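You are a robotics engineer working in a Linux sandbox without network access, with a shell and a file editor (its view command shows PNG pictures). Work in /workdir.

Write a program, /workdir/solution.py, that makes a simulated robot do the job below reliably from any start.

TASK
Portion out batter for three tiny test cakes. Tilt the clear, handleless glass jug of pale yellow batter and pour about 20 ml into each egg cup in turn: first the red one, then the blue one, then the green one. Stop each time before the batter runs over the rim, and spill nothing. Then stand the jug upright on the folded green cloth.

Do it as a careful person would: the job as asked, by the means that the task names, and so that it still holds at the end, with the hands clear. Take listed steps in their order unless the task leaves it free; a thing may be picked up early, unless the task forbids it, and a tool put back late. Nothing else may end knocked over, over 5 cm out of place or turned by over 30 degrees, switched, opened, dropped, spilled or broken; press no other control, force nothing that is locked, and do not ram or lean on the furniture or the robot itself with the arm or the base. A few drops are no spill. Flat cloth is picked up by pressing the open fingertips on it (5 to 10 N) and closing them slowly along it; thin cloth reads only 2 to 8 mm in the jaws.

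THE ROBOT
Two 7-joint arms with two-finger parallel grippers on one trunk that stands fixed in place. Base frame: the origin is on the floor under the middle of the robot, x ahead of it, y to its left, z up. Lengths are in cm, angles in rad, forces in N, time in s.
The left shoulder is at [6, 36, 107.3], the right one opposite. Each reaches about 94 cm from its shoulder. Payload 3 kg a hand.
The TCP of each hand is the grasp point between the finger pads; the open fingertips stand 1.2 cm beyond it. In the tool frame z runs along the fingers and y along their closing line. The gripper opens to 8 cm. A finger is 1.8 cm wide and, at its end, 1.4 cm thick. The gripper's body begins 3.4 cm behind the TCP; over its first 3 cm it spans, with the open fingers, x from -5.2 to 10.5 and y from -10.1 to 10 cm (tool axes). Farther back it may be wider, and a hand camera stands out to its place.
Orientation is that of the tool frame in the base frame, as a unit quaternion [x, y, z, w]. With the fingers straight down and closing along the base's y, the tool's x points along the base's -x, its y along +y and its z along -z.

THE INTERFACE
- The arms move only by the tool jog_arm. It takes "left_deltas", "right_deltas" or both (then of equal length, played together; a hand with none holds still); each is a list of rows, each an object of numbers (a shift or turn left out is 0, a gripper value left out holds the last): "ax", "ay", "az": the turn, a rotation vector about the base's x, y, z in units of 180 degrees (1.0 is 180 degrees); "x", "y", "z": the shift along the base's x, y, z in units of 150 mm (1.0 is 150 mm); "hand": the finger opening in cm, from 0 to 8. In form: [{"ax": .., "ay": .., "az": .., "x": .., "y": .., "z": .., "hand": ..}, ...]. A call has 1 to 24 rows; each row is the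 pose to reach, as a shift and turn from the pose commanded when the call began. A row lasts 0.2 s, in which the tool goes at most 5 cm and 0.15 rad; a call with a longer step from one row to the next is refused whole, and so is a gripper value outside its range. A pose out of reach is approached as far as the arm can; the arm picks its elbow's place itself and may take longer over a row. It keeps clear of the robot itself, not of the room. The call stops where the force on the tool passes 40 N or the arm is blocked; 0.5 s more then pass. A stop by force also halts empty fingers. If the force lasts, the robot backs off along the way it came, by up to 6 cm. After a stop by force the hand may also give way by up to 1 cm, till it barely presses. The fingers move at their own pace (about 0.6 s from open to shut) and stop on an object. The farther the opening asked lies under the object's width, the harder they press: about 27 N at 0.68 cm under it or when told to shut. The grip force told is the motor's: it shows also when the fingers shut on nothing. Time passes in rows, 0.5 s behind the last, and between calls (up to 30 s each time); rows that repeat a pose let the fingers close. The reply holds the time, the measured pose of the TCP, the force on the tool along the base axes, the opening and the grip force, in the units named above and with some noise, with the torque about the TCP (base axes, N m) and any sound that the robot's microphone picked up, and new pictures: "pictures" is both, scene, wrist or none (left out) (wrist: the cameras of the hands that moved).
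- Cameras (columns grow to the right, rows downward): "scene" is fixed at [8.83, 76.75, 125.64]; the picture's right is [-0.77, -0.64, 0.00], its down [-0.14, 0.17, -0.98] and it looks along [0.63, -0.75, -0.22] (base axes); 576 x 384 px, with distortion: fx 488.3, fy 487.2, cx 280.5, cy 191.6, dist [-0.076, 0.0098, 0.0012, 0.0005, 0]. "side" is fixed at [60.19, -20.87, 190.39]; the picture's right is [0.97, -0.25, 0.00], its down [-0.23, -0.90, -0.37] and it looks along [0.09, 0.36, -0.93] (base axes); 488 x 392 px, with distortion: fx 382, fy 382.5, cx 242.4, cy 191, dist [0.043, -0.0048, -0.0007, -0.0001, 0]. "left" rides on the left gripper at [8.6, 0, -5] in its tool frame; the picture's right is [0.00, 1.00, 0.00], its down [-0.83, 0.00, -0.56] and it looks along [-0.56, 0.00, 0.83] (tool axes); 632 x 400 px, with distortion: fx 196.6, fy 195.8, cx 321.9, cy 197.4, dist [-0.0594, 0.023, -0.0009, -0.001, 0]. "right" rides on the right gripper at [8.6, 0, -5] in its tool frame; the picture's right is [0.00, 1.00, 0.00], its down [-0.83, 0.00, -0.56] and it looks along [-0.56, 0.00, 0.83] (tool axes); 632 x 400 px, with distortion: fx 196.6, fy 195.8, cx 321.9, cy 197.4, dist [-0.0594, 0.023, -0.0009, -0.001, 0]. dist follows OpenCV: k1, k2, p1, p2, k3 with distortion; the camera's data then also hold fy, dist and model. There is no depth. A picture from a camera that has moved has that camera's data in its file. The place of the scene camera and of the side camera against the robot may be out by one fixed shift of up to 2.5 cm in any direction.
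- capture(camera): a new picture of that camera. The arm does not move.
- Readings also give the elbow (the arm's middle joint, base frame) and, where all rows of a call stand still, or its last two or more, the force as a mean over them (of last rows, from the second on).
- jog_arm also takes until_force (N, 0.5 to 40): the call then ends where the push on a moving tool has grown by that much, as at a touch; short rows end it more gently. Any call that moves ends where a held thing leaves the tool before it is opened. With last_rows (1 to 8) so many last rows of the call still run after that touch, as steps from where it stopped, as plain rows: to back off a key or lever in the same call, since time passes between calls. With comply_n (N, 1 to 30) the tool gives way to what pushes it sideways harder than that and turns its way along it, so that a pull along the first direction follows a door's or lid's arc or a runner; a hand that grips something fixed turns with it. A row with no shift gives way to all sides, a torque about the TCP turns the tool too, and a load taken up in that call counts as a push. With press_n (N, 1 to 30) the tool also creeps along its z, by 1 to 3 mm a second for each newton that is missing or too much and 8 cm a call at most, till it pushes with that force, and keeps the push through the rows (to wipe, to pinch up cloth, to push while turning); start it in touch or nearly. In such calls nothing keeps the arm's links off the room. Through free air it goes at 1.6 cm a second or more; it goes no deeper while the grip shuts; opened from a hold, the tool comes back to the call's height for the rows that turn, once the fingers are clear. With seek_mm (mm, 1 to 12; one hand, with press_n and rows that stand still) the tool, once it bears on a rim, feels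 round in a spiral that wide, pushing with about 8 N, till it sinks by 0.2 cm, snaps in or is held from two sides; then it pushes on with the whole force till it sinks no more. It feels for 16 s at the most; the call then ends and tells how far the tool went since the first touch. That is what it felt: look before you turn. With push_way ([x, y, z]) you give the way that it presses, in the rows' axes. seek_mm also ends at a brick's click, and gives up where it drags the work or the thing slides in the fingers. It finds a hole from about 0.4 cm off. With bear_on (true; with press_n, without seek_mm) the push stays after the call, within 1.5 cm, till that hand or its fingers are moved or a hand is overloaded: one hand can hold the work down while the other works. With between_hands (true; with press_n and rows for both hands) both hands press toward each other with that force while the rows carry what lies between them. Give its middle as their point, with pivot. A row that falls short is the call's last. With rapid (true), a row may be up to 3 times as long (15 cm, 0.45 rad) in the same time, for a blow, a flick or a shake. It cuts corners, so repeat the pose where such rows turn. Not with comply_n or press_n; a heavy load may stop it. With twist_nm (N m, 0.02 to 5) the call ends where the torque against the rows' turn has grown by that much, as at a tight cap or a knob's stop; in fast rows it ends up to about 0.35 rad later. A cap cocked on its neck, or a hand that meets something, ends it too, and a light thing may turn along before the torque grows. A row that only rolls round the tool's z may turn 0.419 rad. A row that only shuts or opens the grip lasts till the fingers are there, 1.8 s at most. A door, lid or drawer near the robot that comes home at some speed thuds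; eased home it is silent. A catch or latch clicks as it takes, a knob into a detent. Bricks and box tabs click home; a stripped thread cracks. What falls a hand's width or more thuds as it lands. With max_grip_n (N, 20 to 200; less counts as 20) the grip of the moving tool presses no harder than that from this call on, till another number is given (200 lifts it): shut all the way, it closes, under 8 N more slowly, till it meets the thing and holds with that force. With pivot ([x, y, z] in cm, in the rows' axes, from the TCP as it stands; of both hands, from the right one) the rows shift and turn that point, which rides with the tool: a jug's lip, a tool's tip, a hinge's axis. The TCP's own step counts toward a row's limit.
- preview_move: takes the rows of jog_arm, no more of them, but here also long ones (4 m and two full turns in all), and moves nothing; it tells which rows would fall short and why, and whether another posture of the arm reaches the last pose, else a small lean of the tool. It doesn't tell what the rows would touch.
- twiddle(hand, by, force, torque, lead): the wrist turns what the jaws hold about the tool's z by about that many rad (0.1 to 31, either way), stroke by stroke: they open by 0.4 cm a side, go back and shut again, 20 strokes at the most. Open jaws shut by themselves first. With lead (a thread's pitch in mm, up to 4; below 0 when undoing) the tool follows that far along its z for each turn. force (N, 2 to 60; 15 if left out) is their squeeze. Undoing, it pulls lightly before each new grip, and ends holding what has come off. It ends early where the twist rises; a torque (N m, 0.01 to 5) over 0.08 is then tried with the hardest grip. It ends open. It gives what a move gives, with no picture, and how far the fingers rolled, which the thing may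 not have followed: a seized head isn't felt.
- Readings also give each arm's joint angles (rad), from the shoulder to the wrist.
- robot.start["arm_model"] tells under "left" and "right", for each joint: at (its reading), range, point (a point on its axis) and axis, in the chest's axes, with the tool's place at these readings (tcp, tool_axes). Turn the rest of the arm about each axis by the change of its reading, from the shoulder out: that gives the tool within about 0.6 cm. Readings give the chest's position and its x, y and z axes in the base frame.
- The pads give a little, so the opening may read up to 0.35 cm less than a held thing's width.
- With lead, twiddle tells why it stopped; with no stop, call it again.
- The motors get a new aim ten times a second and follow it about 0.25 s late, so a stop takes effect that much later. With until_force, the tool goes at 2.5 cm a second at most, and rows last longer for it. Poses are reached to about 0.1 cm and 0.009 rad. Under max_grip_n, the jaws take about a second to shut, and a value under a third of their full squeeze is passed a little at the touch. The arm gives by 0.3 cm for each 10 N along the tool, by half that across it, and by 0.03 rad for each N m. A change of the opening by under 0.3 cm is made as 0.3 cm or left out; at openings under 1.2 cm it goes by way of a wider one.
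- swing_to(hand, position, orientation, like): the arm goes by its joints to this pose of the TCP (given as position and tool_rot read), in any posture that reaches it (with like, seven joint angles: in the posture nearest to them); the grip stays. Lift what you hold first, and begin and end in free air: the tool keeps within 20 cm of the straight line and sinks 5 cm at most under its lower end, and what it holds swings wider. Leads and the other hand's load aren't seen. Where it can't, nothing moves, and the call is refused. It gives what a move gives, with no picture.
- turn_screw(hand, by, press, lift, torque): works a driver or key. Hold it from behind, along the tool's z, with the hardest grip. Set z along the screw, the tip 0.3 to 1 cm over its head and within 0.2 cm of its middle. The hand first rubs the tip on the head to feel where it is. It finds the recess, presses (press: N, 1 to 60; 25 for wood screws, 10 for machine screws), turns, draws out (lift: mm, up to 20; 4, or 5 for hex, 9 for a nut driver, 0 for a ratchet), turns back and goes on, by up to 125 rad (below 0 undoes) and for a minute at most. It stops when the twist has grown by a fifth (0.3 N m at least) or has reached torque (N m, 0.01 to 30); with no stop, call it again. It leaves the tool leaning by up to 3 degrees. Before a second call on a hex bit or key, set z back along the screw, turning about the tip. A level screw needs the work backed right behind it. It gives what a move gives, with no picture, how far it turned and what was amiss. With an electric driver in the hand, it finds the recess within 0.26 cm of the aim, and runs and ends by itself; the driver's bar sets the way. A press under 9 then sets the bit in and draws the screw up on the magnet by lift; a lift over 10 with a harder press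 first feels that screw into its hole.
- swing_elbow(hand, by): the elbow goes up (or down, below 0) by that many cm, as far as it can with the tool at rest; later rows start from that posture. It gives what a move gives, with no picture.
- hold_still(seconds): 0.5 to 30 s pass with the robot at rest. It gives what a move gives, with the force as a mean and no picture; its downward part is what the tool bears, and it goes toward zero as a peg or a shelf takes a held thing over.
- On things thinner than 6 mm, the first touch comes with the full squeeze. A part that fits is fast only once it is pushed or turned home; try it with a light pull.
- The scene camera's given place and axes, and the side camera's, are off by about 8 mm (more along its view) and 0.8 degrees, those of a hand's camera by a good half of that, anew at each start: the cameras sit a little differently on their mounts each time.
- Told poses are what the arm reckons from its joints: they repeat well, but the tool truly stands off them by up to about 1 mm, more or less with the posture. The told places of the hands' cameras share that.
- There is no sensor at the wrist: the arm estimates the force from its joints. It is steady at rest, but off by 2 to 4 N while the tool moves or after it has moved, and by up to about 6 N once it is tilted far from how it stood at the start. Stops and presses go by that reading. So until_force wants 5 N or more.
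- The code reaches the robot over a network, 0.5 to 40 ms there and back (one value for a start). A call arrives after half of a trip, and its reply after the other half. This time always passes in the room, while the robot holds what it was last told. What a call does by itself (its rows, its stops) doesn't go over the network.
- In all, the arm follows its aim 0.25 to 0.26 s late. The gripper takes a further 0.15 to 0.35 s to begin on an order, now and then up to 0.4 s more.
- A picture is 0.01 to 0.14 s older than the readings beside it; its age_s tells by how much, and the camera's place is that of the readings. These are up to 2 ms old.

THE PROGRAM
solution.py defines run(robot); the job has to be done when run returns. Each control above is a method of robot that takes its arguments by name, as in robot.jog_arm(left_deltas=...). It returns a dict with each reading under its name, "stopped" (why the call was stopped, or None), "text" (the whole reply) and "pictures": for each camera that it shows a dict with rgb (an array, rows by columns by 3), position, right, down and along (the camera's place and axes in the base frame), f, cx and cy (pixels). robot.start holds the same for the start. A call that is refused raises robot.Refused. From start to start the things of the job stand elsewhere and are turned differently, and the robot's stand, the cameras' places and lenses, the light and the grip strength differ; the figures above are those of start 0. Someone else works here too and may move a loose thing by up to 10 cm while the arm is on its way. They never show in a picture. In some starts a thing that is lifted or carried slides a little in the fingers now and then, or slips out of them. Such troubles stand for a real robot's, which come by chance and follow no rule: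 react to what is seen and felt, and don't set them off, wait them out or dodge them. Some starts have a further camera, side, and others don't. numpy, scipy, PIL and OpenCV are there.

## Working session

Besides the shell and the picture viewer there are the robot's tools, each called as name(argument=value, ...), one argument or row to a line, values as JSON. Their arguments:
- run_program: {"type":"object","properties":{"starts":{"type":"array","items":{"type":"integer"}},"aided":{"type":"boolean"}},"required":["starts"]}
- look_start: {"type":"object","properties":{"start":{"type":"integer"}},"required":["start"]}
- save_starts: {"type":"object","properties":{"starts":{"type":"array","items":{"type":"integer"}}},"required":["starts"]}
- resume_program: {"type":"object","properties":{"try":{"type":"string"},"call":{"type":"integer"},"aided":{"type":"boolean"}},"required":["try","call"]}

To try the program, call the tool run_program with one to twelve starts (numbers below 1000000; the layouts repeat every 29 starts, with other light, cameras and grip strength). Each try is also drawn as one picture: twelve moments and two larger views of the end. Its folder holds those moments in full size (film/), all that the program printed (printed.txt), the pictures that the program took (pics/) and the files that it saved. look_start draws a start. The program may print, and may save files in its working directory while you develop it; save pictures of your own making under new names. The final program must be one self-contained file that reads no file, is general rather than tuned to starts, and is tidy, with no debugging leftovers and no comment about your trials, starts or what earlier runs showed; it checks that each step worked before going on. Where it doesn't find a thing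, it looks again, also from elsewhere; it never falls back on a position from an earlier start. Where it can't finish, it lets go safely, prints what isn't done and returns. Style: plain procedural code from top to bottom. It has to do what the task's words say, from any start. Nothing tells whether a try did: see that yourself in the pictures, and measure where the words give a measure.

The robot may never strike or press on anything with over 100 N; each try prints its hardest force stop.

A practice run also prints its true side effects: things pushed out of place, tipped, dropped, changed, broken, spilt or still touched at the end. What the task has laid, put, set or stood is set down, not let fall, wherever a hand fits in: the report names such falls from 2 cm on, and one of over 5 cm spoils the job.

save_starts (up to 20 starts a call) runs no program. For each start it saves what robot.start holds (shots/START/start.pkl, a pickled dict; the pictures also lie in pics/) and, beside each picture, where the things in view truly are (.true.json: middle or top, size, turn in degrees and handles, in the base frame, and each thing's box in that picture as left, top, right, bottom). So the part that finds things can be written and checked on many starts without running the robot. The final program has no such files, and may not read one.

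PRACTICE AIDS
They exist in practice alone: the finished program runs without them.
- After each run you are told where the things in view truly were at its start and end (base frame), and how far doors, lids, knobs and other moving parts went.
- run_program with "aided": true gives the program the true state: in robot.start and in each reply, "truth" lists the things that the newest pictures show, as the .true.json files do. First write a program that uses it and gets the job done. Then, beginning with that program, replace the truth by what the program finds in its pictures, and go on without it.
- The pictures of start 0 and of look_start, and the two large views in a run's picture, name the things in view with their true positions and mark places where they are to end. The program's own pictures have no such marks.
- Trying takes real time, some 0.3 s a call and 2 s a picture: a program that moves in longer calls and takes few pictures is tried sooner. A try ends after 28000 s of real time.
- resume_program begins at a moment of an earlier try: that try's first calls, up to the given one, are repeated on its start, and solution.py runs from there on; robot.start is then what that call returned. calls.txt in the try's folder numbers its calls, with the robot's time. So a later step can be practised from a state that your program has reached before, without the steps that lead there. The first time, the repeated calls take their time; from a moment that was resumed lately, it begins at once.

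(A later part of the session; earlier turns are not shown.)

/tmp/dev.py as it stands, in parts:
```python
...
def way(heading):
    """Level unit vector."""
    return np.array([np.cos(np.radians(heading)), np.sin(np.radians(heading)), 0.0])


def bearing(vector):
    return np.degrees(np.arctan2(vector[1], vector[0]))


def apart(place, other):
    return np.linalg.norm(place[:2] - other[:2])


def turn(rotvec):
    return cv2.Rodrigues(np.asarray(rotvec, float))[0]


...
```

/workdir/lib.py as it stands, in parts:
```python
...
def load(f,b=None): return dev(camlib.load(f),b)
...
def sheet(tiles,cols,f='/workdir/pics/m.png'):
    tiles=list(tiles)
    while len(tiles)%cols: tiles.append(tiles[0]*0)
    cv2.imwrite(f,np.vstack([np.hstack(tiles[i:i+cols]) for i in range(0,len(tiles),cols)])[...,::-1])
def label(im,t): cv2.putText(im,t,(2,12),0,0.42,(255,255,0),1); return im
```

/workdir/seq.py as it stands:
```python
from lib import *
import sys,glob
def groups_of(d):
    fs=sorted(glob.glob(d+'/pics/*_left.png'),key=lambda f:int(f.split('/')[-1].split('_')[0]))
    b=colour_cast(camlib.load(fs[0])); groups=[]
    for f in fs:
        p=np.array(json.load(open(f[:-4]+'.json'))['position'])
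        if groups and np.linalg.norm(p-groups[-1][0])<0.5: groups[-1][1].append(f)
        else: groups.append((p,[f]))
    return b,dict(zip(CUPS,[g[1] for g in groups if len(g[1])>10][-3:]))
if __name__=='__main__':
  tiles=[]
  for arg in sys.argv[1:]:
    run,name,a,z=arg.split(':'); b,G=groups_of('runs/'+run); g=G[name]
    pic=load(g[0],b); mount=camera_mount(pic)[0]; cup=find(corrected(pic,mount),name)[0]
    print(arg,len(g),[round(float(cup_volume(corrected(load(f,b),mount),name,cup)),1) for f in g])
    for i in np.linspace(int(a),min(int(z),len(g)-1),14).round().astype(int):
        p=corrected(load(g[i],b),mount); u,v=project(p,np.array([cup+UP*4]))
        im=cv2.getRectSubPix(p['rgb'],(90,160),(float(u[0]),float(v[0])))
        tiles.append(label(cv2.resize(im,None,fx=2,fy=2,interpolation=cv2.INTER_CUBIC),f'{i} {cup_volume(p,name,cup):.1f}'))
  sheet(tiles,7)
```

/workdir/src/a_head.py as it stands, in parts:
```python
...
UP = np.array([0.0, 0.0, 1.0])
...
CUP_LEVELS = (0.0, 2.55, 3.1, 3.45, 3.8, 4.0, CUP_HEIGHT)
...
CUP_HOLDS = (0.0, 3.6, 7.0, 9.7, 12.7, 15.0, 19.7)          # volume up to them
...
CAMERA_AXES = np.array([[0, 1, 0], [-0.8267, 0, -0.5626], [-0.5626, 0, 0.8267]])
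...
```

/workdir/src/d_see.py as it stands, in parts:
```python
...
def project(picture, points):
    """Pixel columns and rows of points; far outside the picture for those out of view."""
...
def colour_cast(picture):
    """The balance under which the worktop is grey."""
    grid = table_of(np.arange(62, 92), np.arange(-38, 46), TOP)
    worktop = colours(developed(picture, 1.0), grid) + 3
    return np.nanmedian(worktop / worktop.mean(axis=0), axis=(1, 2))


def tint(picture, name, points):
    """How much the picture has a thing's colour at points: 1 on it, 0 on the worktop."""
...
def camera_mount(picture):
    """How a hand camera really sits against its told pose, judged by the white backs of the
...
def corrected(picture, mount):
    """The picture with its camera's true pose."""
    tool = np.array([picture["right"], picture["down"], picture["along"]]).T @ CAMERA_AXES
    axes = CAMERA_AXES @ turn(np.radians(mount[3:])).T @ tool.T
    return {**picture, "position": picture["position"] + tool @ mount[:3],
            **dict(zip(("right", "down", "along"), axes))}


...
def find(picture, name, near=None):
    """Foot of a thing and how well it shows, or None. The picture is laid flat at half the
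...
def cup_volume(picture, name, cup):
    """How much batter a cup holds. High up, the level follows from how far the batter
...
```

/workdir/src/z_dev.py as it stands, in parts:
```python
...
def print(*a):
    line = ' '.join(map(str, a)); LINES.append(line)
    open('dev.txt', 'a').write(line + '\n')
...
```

View /workdir/pics/m.png

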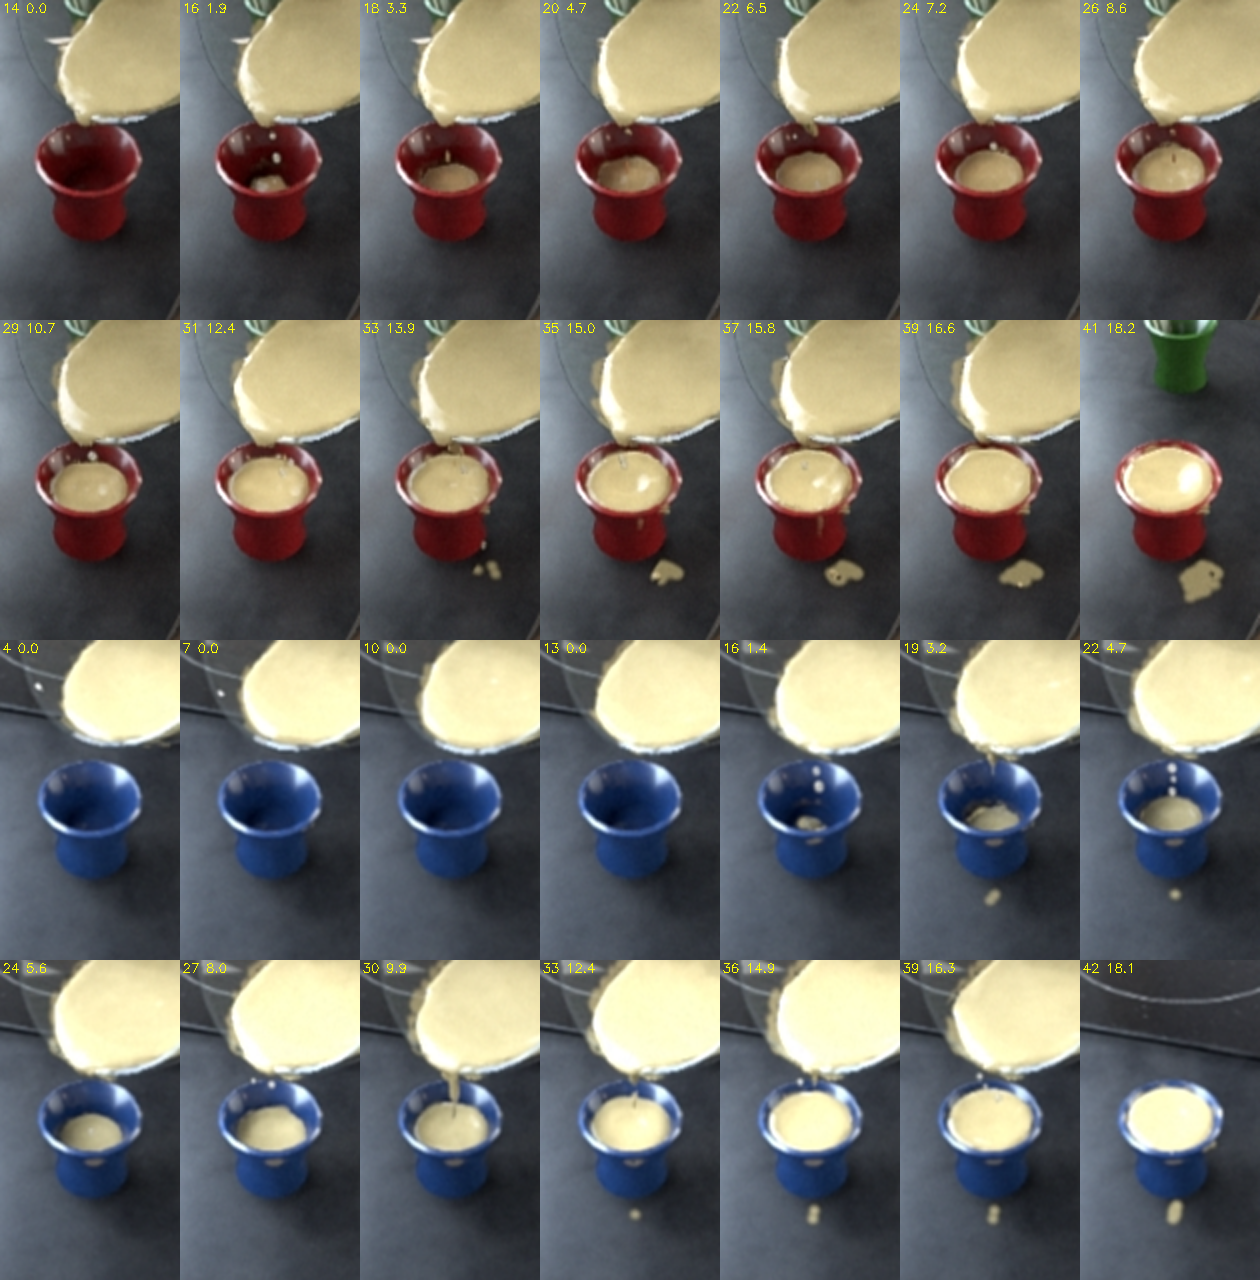

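```bash
cd /workdir && cat > t33.py <<'EOF'
from seq import *
from multiprocessing import Pool
import pickle
exec(open('/workdir/src/e_move.py').read().split('def holds')[0])
def one(d):
    b,G=groups_of(d); out=[]
    rights=sorted(glob.glob(d+'/pics/*_right.png'),key=lambda f:int(f.split('/')[-1].split('_')[0])); num=lambda f:int(f.split('/')[-1].split('_')[0])
    for name,g in G.items():
        pic=load(g[0],b); mount=camera_mount(pic)[0]; pic=corrected(pic,mount); f=find(pic,name)
        if not f: continue
        cup=f[0]; side=bearing(pic['position']-cup)
        r=camlib.load([x for x in rights if num(x)>num(g[0])][0])
        tool=np.array([r['right'],r['down'],r['along']]).T@CAMERA_AXES; up=(tool@turn([0,np.radians(12),0]))[:,0]; heading=bearing(up)
        # a vertical plane through the cup's axis
        xs=np.arange(-1.7,1.71,0.05); zs=np.arange(2.0,5.9,0.05)
        P=cup+xs[None,:,None]*way(side+90)+zs[:,None,None]*UP
        base=tint(corrected(load(g[2],b),mount),'batter in '+name,P); hist=np.zeros(len(xs)); k=0
        for fn in g[2:-1]:
            p=corrected(load(fn,b),mount); v=cup_volume(p,name,cup)
            if not 0<v<9: continue
            lv=np.interp(v,CUP_HOLDS,CUP_LEVELS); t=tint(p,'batter in '+name,P)-base
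            zone=(zs>max(lv+2.0,3.4))&(zs<5.8)
            hist+=((t[zone]>0.3).sum(0))/max(zone.sum(),1); k+=1
        if hist.sum()>0.5:
            m=hist@xs/hist.sum(); out.append((d,name,(side-heading+180)%360-180,m,np.sqrt(hist@(xs-m)**2/hist.sum()),hist.sum(),hist))
    return out
if __name__=='__main__':
    with Pool(2) as P: res=sum(P.map(one,[d for a in sys.argv[1:] for d in sorted(glob.glob(f'runs/{a}_start*'))]),[])
    pickle.dump(res,open('/tmp/stream.pkl','wb'))
    for r in sorted(res,key=lambda r:r[2]): print(r[0][5:],r[1],f'facing {r[2]:.0f} mean {r[3]:+.2f} sd {r[4]:.2f} n {r[5]:.0f}',''.join(' .:-=+*#'[int(min(7,7.9*h/r[6].max()))] for h in r[6][::2]))
    f=np.radians([r[2] for r in res]); A=np.c_[-np.sin(f),np.cos(f)]; y=np.array([r[3] for r in res]); c=np.linalg.lstsq(A,y,rcond=None)[0]
    print('forward,left',c,'resid',(y-A@c).std())
EOF
python3 t33.py 016 017 022 2>&1 | tail -60
```

```text
017_start22 red facing -38 mean -0.04 sd 0.15 n 2                *: #                
017_start5 red facing -30 mean -0.14 sd 0.09 n 2                #=:                 
017_start0 green facing -16 mean -0.18 sd 0.15 n 21              -*##*                 
017_start5 green facing -14 mean -0.19 sd 0.19 n 30             :++*##-                
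017_start10 green facing -9 mean -0.21 sd 0.14 n 27              -###+                 
017_start22 green facing -8 mean -0.52 sd 0.12 n 10           -+#+                     
016_start24 red facing -5 mean -0.05 sd 0.21 n 17              .=##+-::              
017_start0 red facing -3 mean -0.45 sd 0.19 n 91          .=*##*=                   
022_start1004 green facing 6 mean -0.06 sd 0.09 n 9                :**.                
017_start10 blue facing 9 mean -0.18 sd 0.16 n 29             .-*#*-:                
022_start1005 green facing 10 mean +0.02 sd 0.13 n 29                :-*#:               
022_start1001 blue facing 11 mean -0.07 sd 0.21 n 16               +#*==-:              
022_start1002 green facing 12 mean +0.09 sd 0.35 n 7             -+    =.=#=            
016_start24 green facing 12 mean -0.13 sd 0.19 n 9              -+*#+.                
017_start22 blue facing 15 mean -0.26 sd 0.25 n 23          .:.  =#*-                 
017_start0 blue facing 15 mean -0.08 sd 0.27 n 55             ..:+###:.              
017_start5 blue facing 18 mean -0.12 sd 0.35 n 35          ::..*###.-==::            
016_start15 blue facing 27 mean +0.03 sd 0.37 n 18            :-+**+.-**#=-.          
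016_start24 blue facing 27 mean +0.26 sd 0.38 n 34              .-+#**=:=-*#*.        
016_start3 blue facing 28 mean +0.30 sd 0.18 n 36                  -=###*-           
016_start15 green facing 29 mean +0.10 sd 0.18 n 25                -==##+              
022_start1001 green facing 31 mean +0.16 sd 0.29 n 22             ... .-=##+-            
022_start1006 green facing 33 mean +0.44 sd 0.13 n 1                     += ::          
016_start0 green facing 35 mean +0.03 sd 0.14 n 18                .+#=-.              
016_start11 green facing 35 mean +0.14 sd 0.19 n 20                 +###=...           
016_start3 green facing 35 mean +0.03 sd 0.15 n 11               .:.:#+               
022_start1004 red facing 35 mean -0.23 sd 0.15 n 7            .. +#=.                 
022_start1005 red facing 35 mean -0.23 sd 0.11 n 6              -*#=                  
016_start3 red facing 37 mean +0.10 sd 0.18 n 7                -=:+*#.             
022_start1001 red facing 39 mean +0.27 sd 0.15 n 8                 .. +#+             
022_start1002 blue facing 40 mean +0.09 sd 0.30 n 31              ... -*#*:..           
022_start1006 red facing 40 mean +0.06 sd 0.11 n 15                 =#*-.              
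022_start1003 green facing 40 mean +0.04 sd 0.14 n 36                :+##+.              
016_start15 red facing 41 mean -0.07 sd 0.37 n 4            *- .:  =** .            
016_start0 red facing 42 mean +0.32 sd 0.42 n 12               :-:  .  -##.         
022_start1002 red facing 42 mean -0.17 sd 0.13 n 4              .=*#:                 
022_start1003 blue facing 43 mean +0.10 sd 0.30 n 18           ...    -+#+-             
016_start0 blue facing 44 mean +0.12 sd 0.36 n 25            :::..=#**+==--.         
022_start1006 blue facing 44 mean +0.06 sd 0.21 n 51               .:=##+-.             
022_start1003 red facing 45 mean -0.12 sd 0.16 n 4              .::#...               
016_start5 red facing 47 mean +0.08 sd 0.42 n 4           ::    .#- :. .+          
017_start10 red facing 49 mean +0.05 sd 0.21 n 9               =:-==#*              
022_start1004 blue facing 51 mean -0.22 sd 0.22 n 10           ...:=##=..               
016_start11 red facing 52 mean -0.04 sd 0.09 n 7                :#*=                
022_start1005 blue facing 53 mean +0.25 sd 0.34 n 70               .-*##*+***+-.        
016_start11 blue facing 53 mean -0.10 sd 0.26 n 37             ..=#+--=-              
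forward,left [-0.21 -0.12] resid 0.17016448456262304
```

```bash
cd /workdir && ls runs/022_start1006/pics/*.png | tail -22 | xargs -n1 basename | tr '\n' ' '; cat > t34.py <<'EOF'
from seq import *
d='runs/022_start1006'; cup=np.array([64.1,-8.1,91.]); tiles=[]
fs=sorted(glob.glob(d+'/pics/*.png'),key=lambda f:int(f.split('/')[-1].split('_')[0])); last=None
for f in fs:
    if int(f.split('/')[-1].split('_')[0])<100: continue
    p=load(f,1.0); u,v=project(p,np.array([cup]))
    if not(30<u[0]<600 and 30<v[0]<380) or last is not None and np.linalg.norm(p['position']-last)<1: continue
    last=p['position']; r=int(6*196/np.linalg.norm(p['position']-cup))+4
    tiles.append(label(cv2.resize(cv2.getRectSubPix(p['rgb'],(2*r,2*r),(float(u[0]),float(v[0]))),(250,250),interpolation=cv2.INTER_CUBIC),f[-14:-4]))
sheet(tiles,5)
EOF
python3 t34.py
```

```text
327_left.png 328_right.png 330_left.png 332_left.png 333_right.png 336_left.png 338_left.png 339_right.png 341_left.png 343_left.png 344_right.png 346_left.png 349_left.png 350_right.png 352_left.png 355_left.png 361_left.png 363_left.png 366_left.png 367_right.png 372_right.png 376_left.png 
```

View /workdir/pics/m.png

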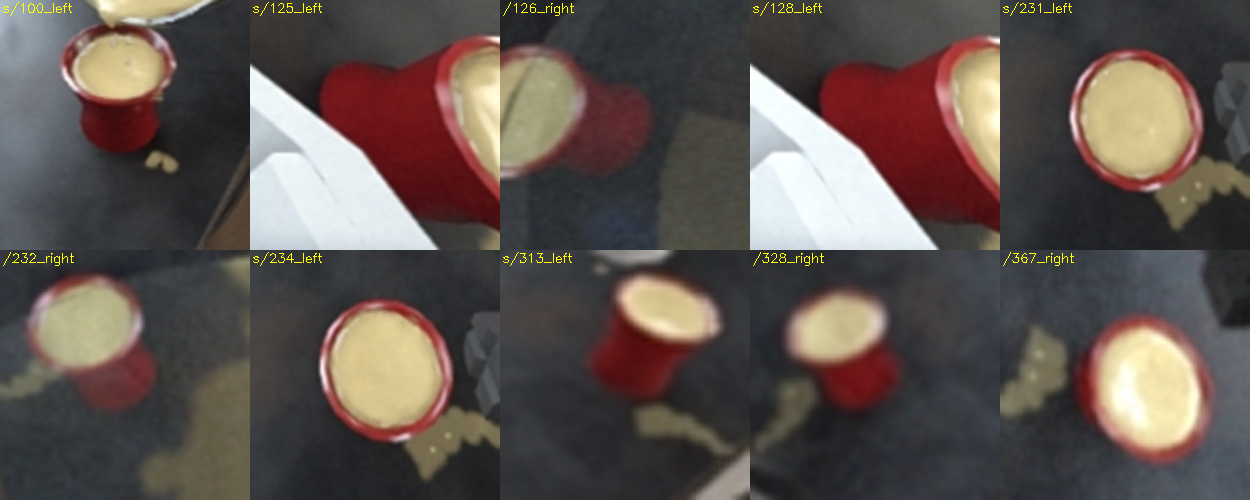

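```bash
cd /workdir && cat > t35.py <<'EOF'
# top-down maps of the worktop round the cups, merged from the late pictures
from seq import *
from multiprocessing import Pool
num=lambda f:int(f.split('/')[-1].split('_')[0])
def one(d):
    b,G=groups_of(d)
    if len(G)<3: return None
    cups={}
    for name,g in G.items():
        pic=load(g[0],b); mount=camera_mount(pic)[0]; cups[name]=find(corrected(pic,mount),name)[0]
    rs=sorted(glob.glob(d+'/pics/*_right.png'),key=num); br=colour_cast(camlib.load(rs[0])); mr=camera_mount(load(rs[2],br))[0]
    late=[f for f in sorted(glob.glob(d+'/pics/*.png'),key=num) if num(f)>=num(G['green'][-1])]
    pics=[corrected(load(f,b),mount) if 'left' in f else corrected(load(f,br),mr) for f in late]
    tiles=[]
    for name,c in cups.items():
        cand=[]
        for p in pics:
            f=find(p,name,c)
            if f and apart(f[0],c)<1.5: cand.append((np.linalg.norm(p['position']-c),p,f[0]))
        cand.sort(key=lambda t:t[0]); t=np.zeros((140,140,3),np.uint8)
        if cand:
            dist,p,f=cand[0]; u,v=project(p,np.array([f+UP])); r=int(6*196/dist)+2
            t=label(cv2.resize(cv2.getRectSubPix(p['rgb'],(2*r,2*r),(float(u[0]),float(v[0]))),(140,140),interpolation=cv2.INTER_CUBIC),f'{d[5:8]}_{d[14:]} {cup_volume(p,name,f):.1f} d{dist:.0f}')
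        tiles.append(t)
    return np.hstack(tiles)
if __name__=='__main__':
    with Pool(2) as P: res=P.map(one,[d for a in sys.argv[1:] for d in sorted(glob.glob(f'runs/{a}_start*'))])
    sheet([r for r in res if r is not None],3)
EOF
python3 t35.py 016 017 022 2>&1 | tail
```

```text
(no output)
```

View /workdir/pics/m.png

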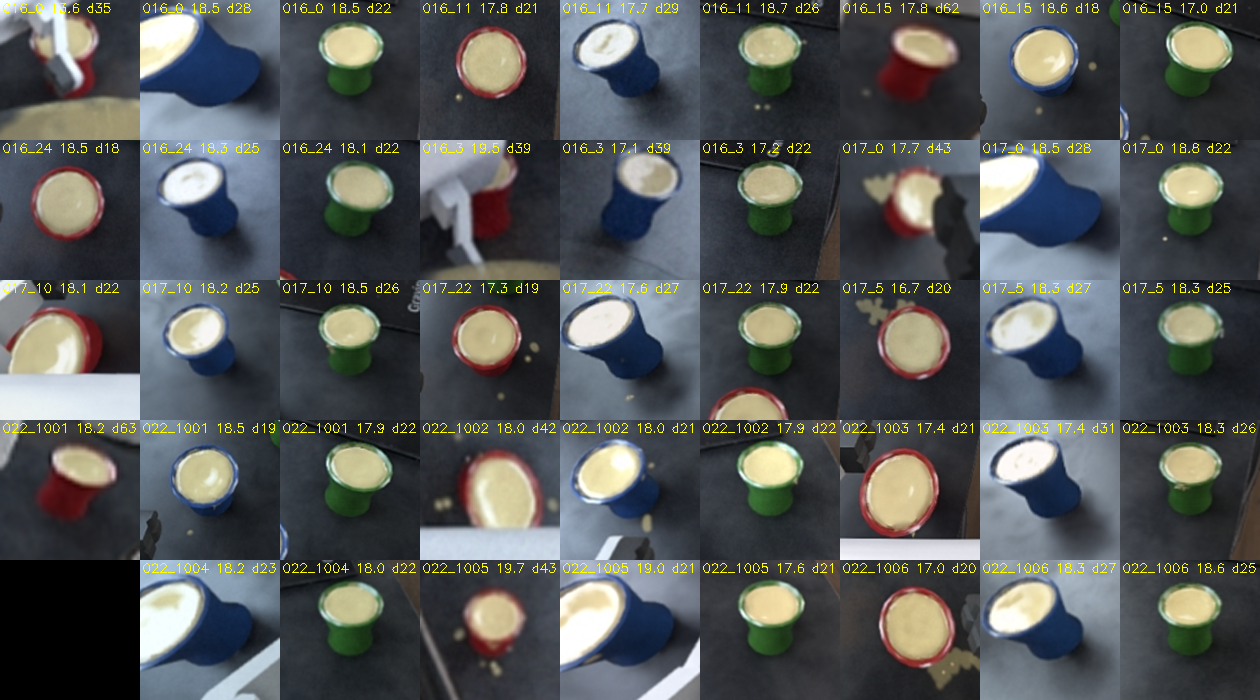

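```bash
cd /workdir && sed -i 's/(90,160)/(80,100)/; s/14).round/21).round/' seq.py && python3 seq.py 017_start0:red:14:99 017_start5:red:19:42 | cut -c1-60
```

```text
017_start0:red:14:99 42 [0.0, 0.0, 0.0, 0.0, 0.0, 0.0, 0.0, 
017_start5:red:19:42 63 [0.0, 0.0, 0.0, 0.0, 0.0, 0.0, 0.0, 
```

View /workdir/pics/m.png

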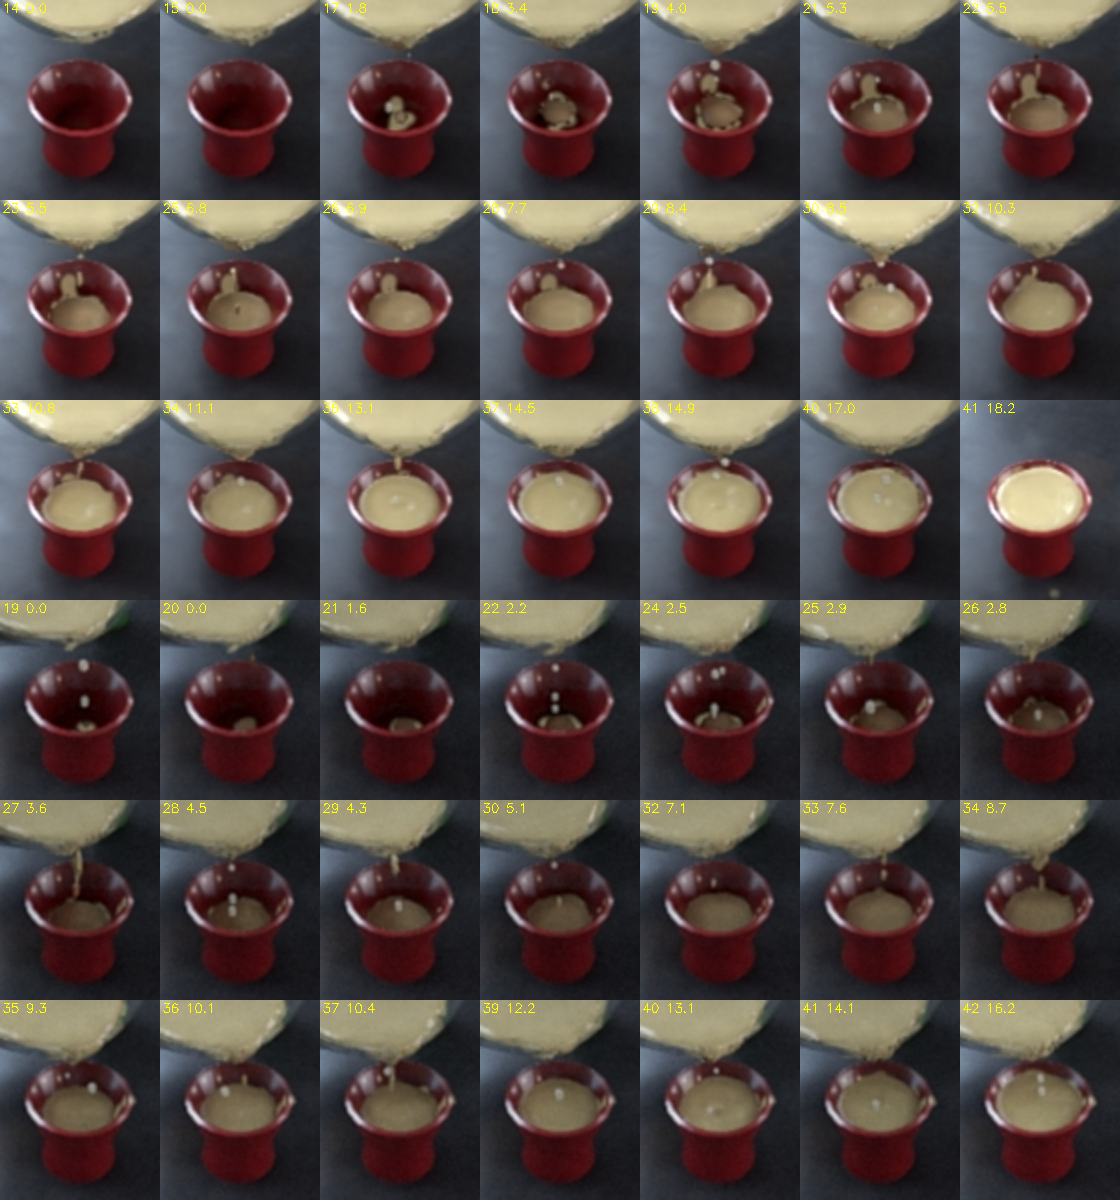

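```bash
cd /workdir; cat build.sh; wc -l src/*.py; cat src/a_head.py src/b_arm.py src/c_plan.py
```

```text
#!/bin/bash
cd /workdir; cat src/[a-f]_*.py > solution.py
[ -n "$1" ] && cat src/z_dev.py >> solution.py
[ "$1" = dry ] && cat src/z_dry.py >> solution.py
python3 -c "import ast;ast.parse(open('solution.py').read())"; wc -l solution.py
   59 src/a_head.py
  154 src/b_arm.py
  120 src/c_plan.py
  261 src/d_see.py
  161 src/e_move.py
  280 src/f_job.py
   40 src/x_cal.py
   30 src/x_spill.py
   94 src/z_dev.py
    9 src/z_dry.py
   20 src/z_wrong.py
 1228 total
"""Pour 20 ml of batter into each of three egg cups and stand the jug on the cloth.

The right hand takes the jug from the side and tips it forward over each cup, while
the left hand's camera watches the level rise. Where the right arm cannot get at the
jug or the cloth, the left arm carries the jug for that stretch.
Lengths are in cm, angles in degrees, volumes in ml.
"""
from itertools import product

import cv2
import numpy as np
from scipy.optimize import least_squares
from scipy.spatial.transform import Rotation

TOP = 91.0                                  # height of the worktop
UP = np.array([0.0, 0.0, 1.0])
LIFT = np.r_[UP, 0, 0, 0]                   # raises a pose
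RIGHT_SHOULDER = np.array([6.0, -36.0])
HANDS = ("left", "right")
CUPS = ("red", "blue", "green")
PORTION = 17.8                              # as near to 20 as stays under the rim
SHORT = 16.3                                # a cup with less than this is topped up

CUP_HEIGHT, CUP_RADIUS = 4.3, 2.27
CUP_FOOT, CUP_RIM = (0.1, 1.85), (4.2, 2.3)  # height and radius of its outline's two rings
CUP_LEVELS = (0.0, 2.55, 3.1, 3.45, 3.8, 4.0, CUP_HEIGHT)
CUP_INSIDE = (1.45, 1.36, 1.56, 1.69, 1.81, 1.91, 2.05)     # radius at those levels
CUP_HOLDS = (0.0, 3.6, 7.0, 9.7, 12.7, 15.0, 19.7)          # volume up to them
JUG_HEIGHT, JUG_RADIUS = 12.0, 4.05
JUG_INSIDE, JUG_TAPER = 3.35, 0.045         # inner radius at the foot; widening per cm
CLOTH_HEIGHT, CLOTH_SIDE, CLOTH_RADIUS = 1.7, 13.5, 8.5

GRIP_HEIGHT = 5.9                           # the tapered jug fits the jaws only low down
GRIP_PITCH = 12.0                           # lifts the hand's body over the cups
GRIP_DEPTH = 0.95                           # the jug's axis beyond the TCP when it meets the palm
STAND_OFF = 5.8                             # from here back the fingers clear the jug
CARRY_TILT = 28.0                           # well short of the tilt at which batter runs
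LIP_PAST = 0.7                              # the stream clings and falls this far behind the lip
SKEWS = (0, 18, 35)                         # ways to tip the jug, to the left of straight ahead
OVER_CUPS, OVER_JUG = 10.0, 13.5            # lifts that take the jug or a hand over things
POURER = ("right", 1)                       # the hand and bend that reach every cup
NUDGE = 0.45                                # the palm pushes the jug this far to seat it
AFTER_FLOW = 0.6                            # what still drips once the jug is tipped back
OFF_COURSE = np.array([0.6, 0.6, 0.6, 2.5, 2.5, 2.5])
CAMERA = np.array([8.62, 0.0, -5.14])       # hand camera in the tool frame
CAMERA_AXES = np.array([[0, 1, 0], [-0.8267, 0, -0.5626], [-0.5626, 0, 0.8267]])
FINGER_EDGES = (((6.71, -3.25), (6.71, -2.3)), ((6.71, -2.3), (5.62, -0.68)),   # tool y and z
                ((5.47, -0.65), (5.44, 0.9)), ((5.44, 0.9), (4.95, 0.9)),
                ((4.95, 0.9), (4.97, -0.65)))


class GiveUp(Exception):
    """The job cannot be carried on."""


class Setback(GiveUp):
    """A step went wrong but may be tried again."""


# ---------------------------------------------------------------- arm geometry
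# A pose is x, y, z of the TCP, the fingers' heading, and how far a jug in them would be
# tipped forward (tilt) and to the left (bank). The hand's camera is always on top.

def way(heading):
    """Level unit vector."""
    return np.array([np.cos(np.radians(heading)), np.sin(np.radians(heading)), 0.0])


def bearing(vector):
    return np.degrees(np.arctan2(vector[1], vector[0]))


def apart(place, other):
    return np.linalg.norm(place[:2] - other[:2])


def turn(rotvec):
    return cv2.Rodrigues(np.asarray(rotvec, float))[0]


def turn_between(start, end):
    return Rotation.from_matrix(end @ start.T).as_rotvec()


def jug_axes(heading, tilt, bank):
    """The held jug's up, right and ahead."""
    ahead, right = way(heading), way(heading - 90)
    return turn(-np.radians(tilt * right + bank * ahead)) @ np.column_stack([UP, right, ahead])


def tool_axes(heading, tilt, bank):
    return jug_axes(heading, tilt, bank) @ turn([0, -np.radians(GRIP_PITCH), 0])


def arm_model(start, hand):
    told = start["arm_model"][hand]
    chest, axes = np.array(start["chest position"]), np.array(start["chest axes"])
    spins = np.array(told["axis"]) @ axes
    return {"hand": hand, "side": 1 if hand == "right" else -1,
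            "at": np.array(told["at"]), "range": np.array(told["range"]).T,
            "points": np.array(told["point"]) @ axes + chest,
            "spins": spins / np.linalg.norm(spins, axis=1, keepdims=True),
            "tcp": np.array(told["tcp"]) @ axes + chest,
            "axes": (np.array(told["tool_axes"]) @ axes).T}


def forward(arm, joints):
    """TCP, tool axes, and each joint's point and axis."""
    rot, shift, points, spins = np.eye(3), np.zeros(3), [], []
    for point, spin, angle in zip(arm["points"], arm["spins"], joints - arm["at"]):
        points.append(rot @ point + shift)
        spins.append(rot @ spin)
        step = turn(spins[-1] * angle)
        rot, shift = step @ rot, step @ (shift - points[-1]) + points[-1]
    return rot @ arm["tcp"] + shift, rot @ arm["axes"], np.array(points), np.array(spins)


def outward(arm, place):
    """Heading from the shoulder to a place."""
    return bearing(place - arm["points"][0])


def posture(arm, pose, bend):
    """Joint angles for a pose, or None. bend is +1 with the wrist on the arm's outer side
    and -1 with it on the inner side; a hand that holds the jug cannot change between them."""
    place, axes = pose[:3], tool_axes(*pose[3:])
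    roll = np.interp(pose[4] + GRIP_PITCH, [0, 70], [2.1, 0.8])
    joints = np.array([np.radians(outward(arm, place)) * arm["side"], 0.5, 0.0, 1.7,
                       bend * roll, 0.9, bend * (2.7 - roll)])
    low, high = arm["range"] + [[0.1], [-0.1]]
    low[[3, 5]] = 0.65, 0.4                 # a straight elbow or wrist lets the arm wander
    for _ in range(30):
        tcp, tool, points, spins = forward(arm, joints)
        error = np.r_[(place - tcp) / 30, turn_between(tool, axes)]
        if np.abs(error).max() < 2e-3:
            return joints if abs(joints[2]) < 0.6 else None
        jacobian = np.vstack([np.cross(spins, tcp - points).T / 30, spins.T])
        jacobian[:, 2] *= 0.6
        step = jacobian.T @ np.linalg.solve(jacobian @ jacobian.T + 0.002 * np.eye(6), error)
        step[2] *= 0.6
        joints = np.clip(joints + step * min(1, 0.5 / np.abs(step).max()), low, high)
    return None


HAND_BALLS = np.array(
    [[0, y, z, radius] for y in (-7.8, -4.5, 4.5, 7.8) for z, radius in ((-5.2, 1.9), (-8.2, 2.55))]
    + [[0, y, z, 1.1] for y in (-4.7, -5.6, 4.7, 5.6) for z in (0.2, -2.3)]
    + [[-3.2, y, z, 2.0] for y in (-1.5, 1.5) for z in (-5.5, -7.5)]
    + [[0, 0, z, 4.6] for z in (-13, -17.5, -22)] + [[8.6, 0, -5.5, 2.3], [0, 6.5, -13, 3.0]])


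def arm_balls(arm, joints):
    """Hand, wrist and forearm as rows of x, y, z, radius."""
    tcp, tool, points, spins = forward(arm, joints)
    wrist, elbow = points[4], points[3]
    back = spins[4] * np.sign(spins[4] @ (elbow - wrist))
    links = [[*(wrist + back * along + spins[5] * aside), radius] for along, aside, radius in
             ((0, 0, 5.2), (0, 7.5, 4.5), (7, 8, 3.5), (14, 6, 4), (22, 1, 6), (30, 0, 6))]
    return np.vstack([np.c_[tcp + HAND_BALLS[:, :3] @ tool.T, HAND_BALLS[:, 3]],
                      links, [*elbow, 7]])


def swept_balls(arm, poses, bend):
    """The arm's balls at all these poses, or None if it does not reach one of them."""
    balls = []
    for pose in poses:
        joints = posture(arm, pose, bend)
        if joints is None:
            return None
        balls.append(arm_balls(arm, joints))
    return np.vstack(balls)


def jug_balls(pose):
    """The held jug as rows of x, y, z, radius."""
    angles = np.radians(np.arange(0, 360, 30))
    local = [[x - GRIP_HEIGHT, radius * np.sin(a), GRIP_DEPTH + radius * np.cos(a)]
             for x, radius in ((0.6, 3.2), (2.5, 3.3), (4.5, 3.4), (7, 3.5), (11.4, 3.6))
             for a in angles]
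    return np.c_[pose[:3] + local @ jug_axes(*pose[3:]).T, np.full(len(local), 0.6)]


def gap_to_things(balls, things, skip=()):
    """Least distance from the balls to the things on the worktop, taken as upright drums."""
    least = 99.0
    for name, place in things.items():
        if name not in skip:
            radius, height = {"jug": (JUG_RADIUS + 0.2, JUG_HEIGHT),
                              "cloth": (CLOTH_RADIUS, CLOTH_HEIGHT)
                              }.get(name, (CUP_RADIUS, CUP_HEIGHT))
            aside = np.linalg.norm(balls[:, :2] - place[:2], axis=1) - radius
            above = balls[:, 2] - place[2] - height
            gaps = np.hypot(np.maximum(aside, 0), np.maximum(above, 0)) - balls[:, 3]
            least = min(least, gaps.min())
    return least


def gap_to_room(balls, things):
    """Least distance to the kitchen's clutter, which may stand anywhere behind the job's
    things or beside them to the left; negative if the wrist would touch the worktop."""
    places = np.array(list(things.values()))
    behind = places[:, 0].max() + 10 - balls[:, 0]
    beside = np.maximum(places[:, 1].max() + 12 - balls[:, 1], places[:, 0].min() + 8 - balls[:, 0])
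    if (balls[:, 2] - balls[:, 3]).min() < TOP + 0.5:
        return -1.0
    return (np.minimum(behind, beside) - balls[:, 3]).min()


def gap_between(balls, others):
    distances = np.linalg.norm(balls[:, None, :3] - others[None, :, :3], axis=2)
    return (distances - balls[:, None, 3] - others[None, :, 3]).min()


# ---------------------------------------------------------------- choosing poses

def perch(arm, bend, aside=40.0):
    """A pose high in front of the worktop, aside from the robot's middle."""
    place = np.array([54.0, -aside * arm["side"], TOP + 30])
    return np.r_[place, outward(arm, place) + 42 * arm["side"] * bend, 8, 0]


def grip_pose(foot, heading, back=GRIP_DEPTH, rise=0.0):
    """The hand at a jug that stands at foot."""
    return np.r_[foot - way(heading) * back + UP * (GRIP_HEIGHT + rise), heading, 0, 0]


def plan_grip(arm, bend, foot, things):
    """Best way to take or leave the jug at foot, as (score, heading), or None."""
    choices = []
    skip = ("jug", "cloth") if foot[2] > TOP + 0.5 else ("jug",)
    for slant in range(26, 80, 5):
        heading = outward(arm, foot) + arm["side"] * bend * slant
        gap = 3.0
        for back in (GRIP_DEPTH - 0.6, 3.0, STAND_OFF):
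            joints = posture(arm, grip_pose(foot, heading, back), bend)
            if joints is None or abs(joints[4]) > 2.65:
                break
            balls = arm_balls(arm, joints)
            gap = min(gap, gap_to_things(balls, things, skip),
                      gap_to_room(balls, {**things, "spot": foot}))
            if gap < 0.5:
                break
        else:
            choices.append((gap - 0.02 * abs(slant - 42), heading))
    return max(choices, default=None)


def pour_pose(cup, style, tilt):
    """The hand with the jug's lip over the cup. The jug's foot sinks from above the cups to
    just above the worktop while it is tipped. style is the hand's heading, how far to the
    left of that the jug is tipped, and an extra height."""
    heading, skew, rise = style
    foot = np.interp(tilt, [CARRY_TILT, 48], [8.5, 1.0])
    height = max(foot + JUG_HEIGHT * np.cos(np.radians(tilt)), CUP_HEIGHT + 3.0) + rise
    ahead, left = way(skew)[:2]
    angles = heading, tilt * ahead, tilt * left
    lip = jug_axes(*angles) @ [JUG_HEIGHT - GRIP_HEIGHT, -JUG_RADIUS * left,
                               GRIP_DEPTH + JUG_RADIUS * ahead]
    return np.r_[cup + way(heading + skew) * LIP_PAST + UP * height - lip, angles]


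def watch_choices(arm, cup, things):
    """Poses from which the left camera looks into a cup, as (cost, pose, side, balls): side
    is the camera's bearing from the cup, and the balls cover the arm on its way there."""
    choices = []
    for side, distance, askew in product(range(60, 166, 15), (13, 16, 19, 22, 26), (0, 25)):
        angles = side - 180 + askew, 12, 0
        camera = cup + way(side) * distance + UP * (CUP_HEIGHT + distance)
        pose = np.r_[camera - tool_axes(*angles) @ CAMERA, angles]
        if outward(arm, pose[:3]) - pose[3] < 15:
            continue
        balls = swept_balls(arm, [pose, pose + 8 * LIFT], 1)
        if (balls is not None and gap_to_things(balls, things, ("jug",)) > 2.5
                and gap_to_room(balls, things) > 0):
            choices.append((distance + askew / 25, pose, side, balls))
    return choices


def onset(level):
    """The tilt at which batter starts to run out of the jug."""
    return 90 - 4.85 * level


def plan_pour(arms, name, things, tilt):
    """The style of pouring into a cup and the pose to watch it from, or None. The batter is
    expected to start running at tilt. Tipping the jug askew lets the arm reach farther."""
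    arm, cup = arms["right"], things[name]
    watches, choices = watch_choices(arms["left"], cup, things), []
    for rise, skew in product((0.0, 1.0, 2.0, 3.0, 4.5), SKEWS):
        for slant in range(29, 102, 3):
            style = outward(arm, cup) + slant, skew, rise
            poses = [pour_pose(cup, style, angle)
                     for angle in (tilt + 7, tilt - 2, 48, 42, CARRY_TILT)]
            jug = np.vstack([jug_balls(pose) for pose in poses])
            gap = gap_to_things(jug, things, ("jug", name))
            balls = swept_balls(arm, poses, POURER[1]) if gap > 0.9 else None
            if (balls is None or gap_to_room(balls, things) < 0
                    or gap_to_things(balls, things, ("jug",)) < 0.9):
                continue
            balls = np.vstack([balls, jug[::3]])
            for cost, pose, side, watcher in watches:
                facing = side - style[0] - skew     # 0 from the front, 90 from the jug's side
                room = gap_between(balls, watcher)
                cost += (0.15 * max(0, facing - 75) + 0.1 * max(0, 50 - facing)
                         + 3 * max(0, 2.5 - gap) + max(0, 6 - room))
                if facing < 115 and room > 3.5:
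                    choices.append((cost, style, pose))
        if choices:
            return min(choices, key=lambda choice: choice[0])[1:]
    return None


def plan_spot(arms, giver, takers, things):
    """A free place on the worktop where giver can leave the jug and one of takers get it,
    or None. Each of these is a hand and its bend."""
    places = np.array(list(things.values()))
    low, high = places.min(axis=0), places.max(axis=0)
    spots = table_of(np.arange(low[0] + 5, max(high[0], low[0] + 16), 3),
                     np.arange(max(low[1], -22), 28, 3), TOP).reshape(-1, 3)
    best = (0.0, None)
    for spot in sorted(spots, key=lambda spot: apart(spot, places.mean(axis=0))):
        room = gap_to_things(np.array([[*spot, JUG_RADIUS]]), things, ("jug",)) - 2.5
        given = room > best[0] and plan_grip(arms[giver[0]], giver[1], spot, things)
        if given and given[0] > best[0]:
            taken = [plan_grip(arms[hand], bend, spot, things) or (0,) for hand, bend in takers]
            score = min(room, given[0], max(taken)[0])
            if score > best[0]:
                best = (score, spot)
        if best[0] > 2.2:
            break
    return best[1]
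```

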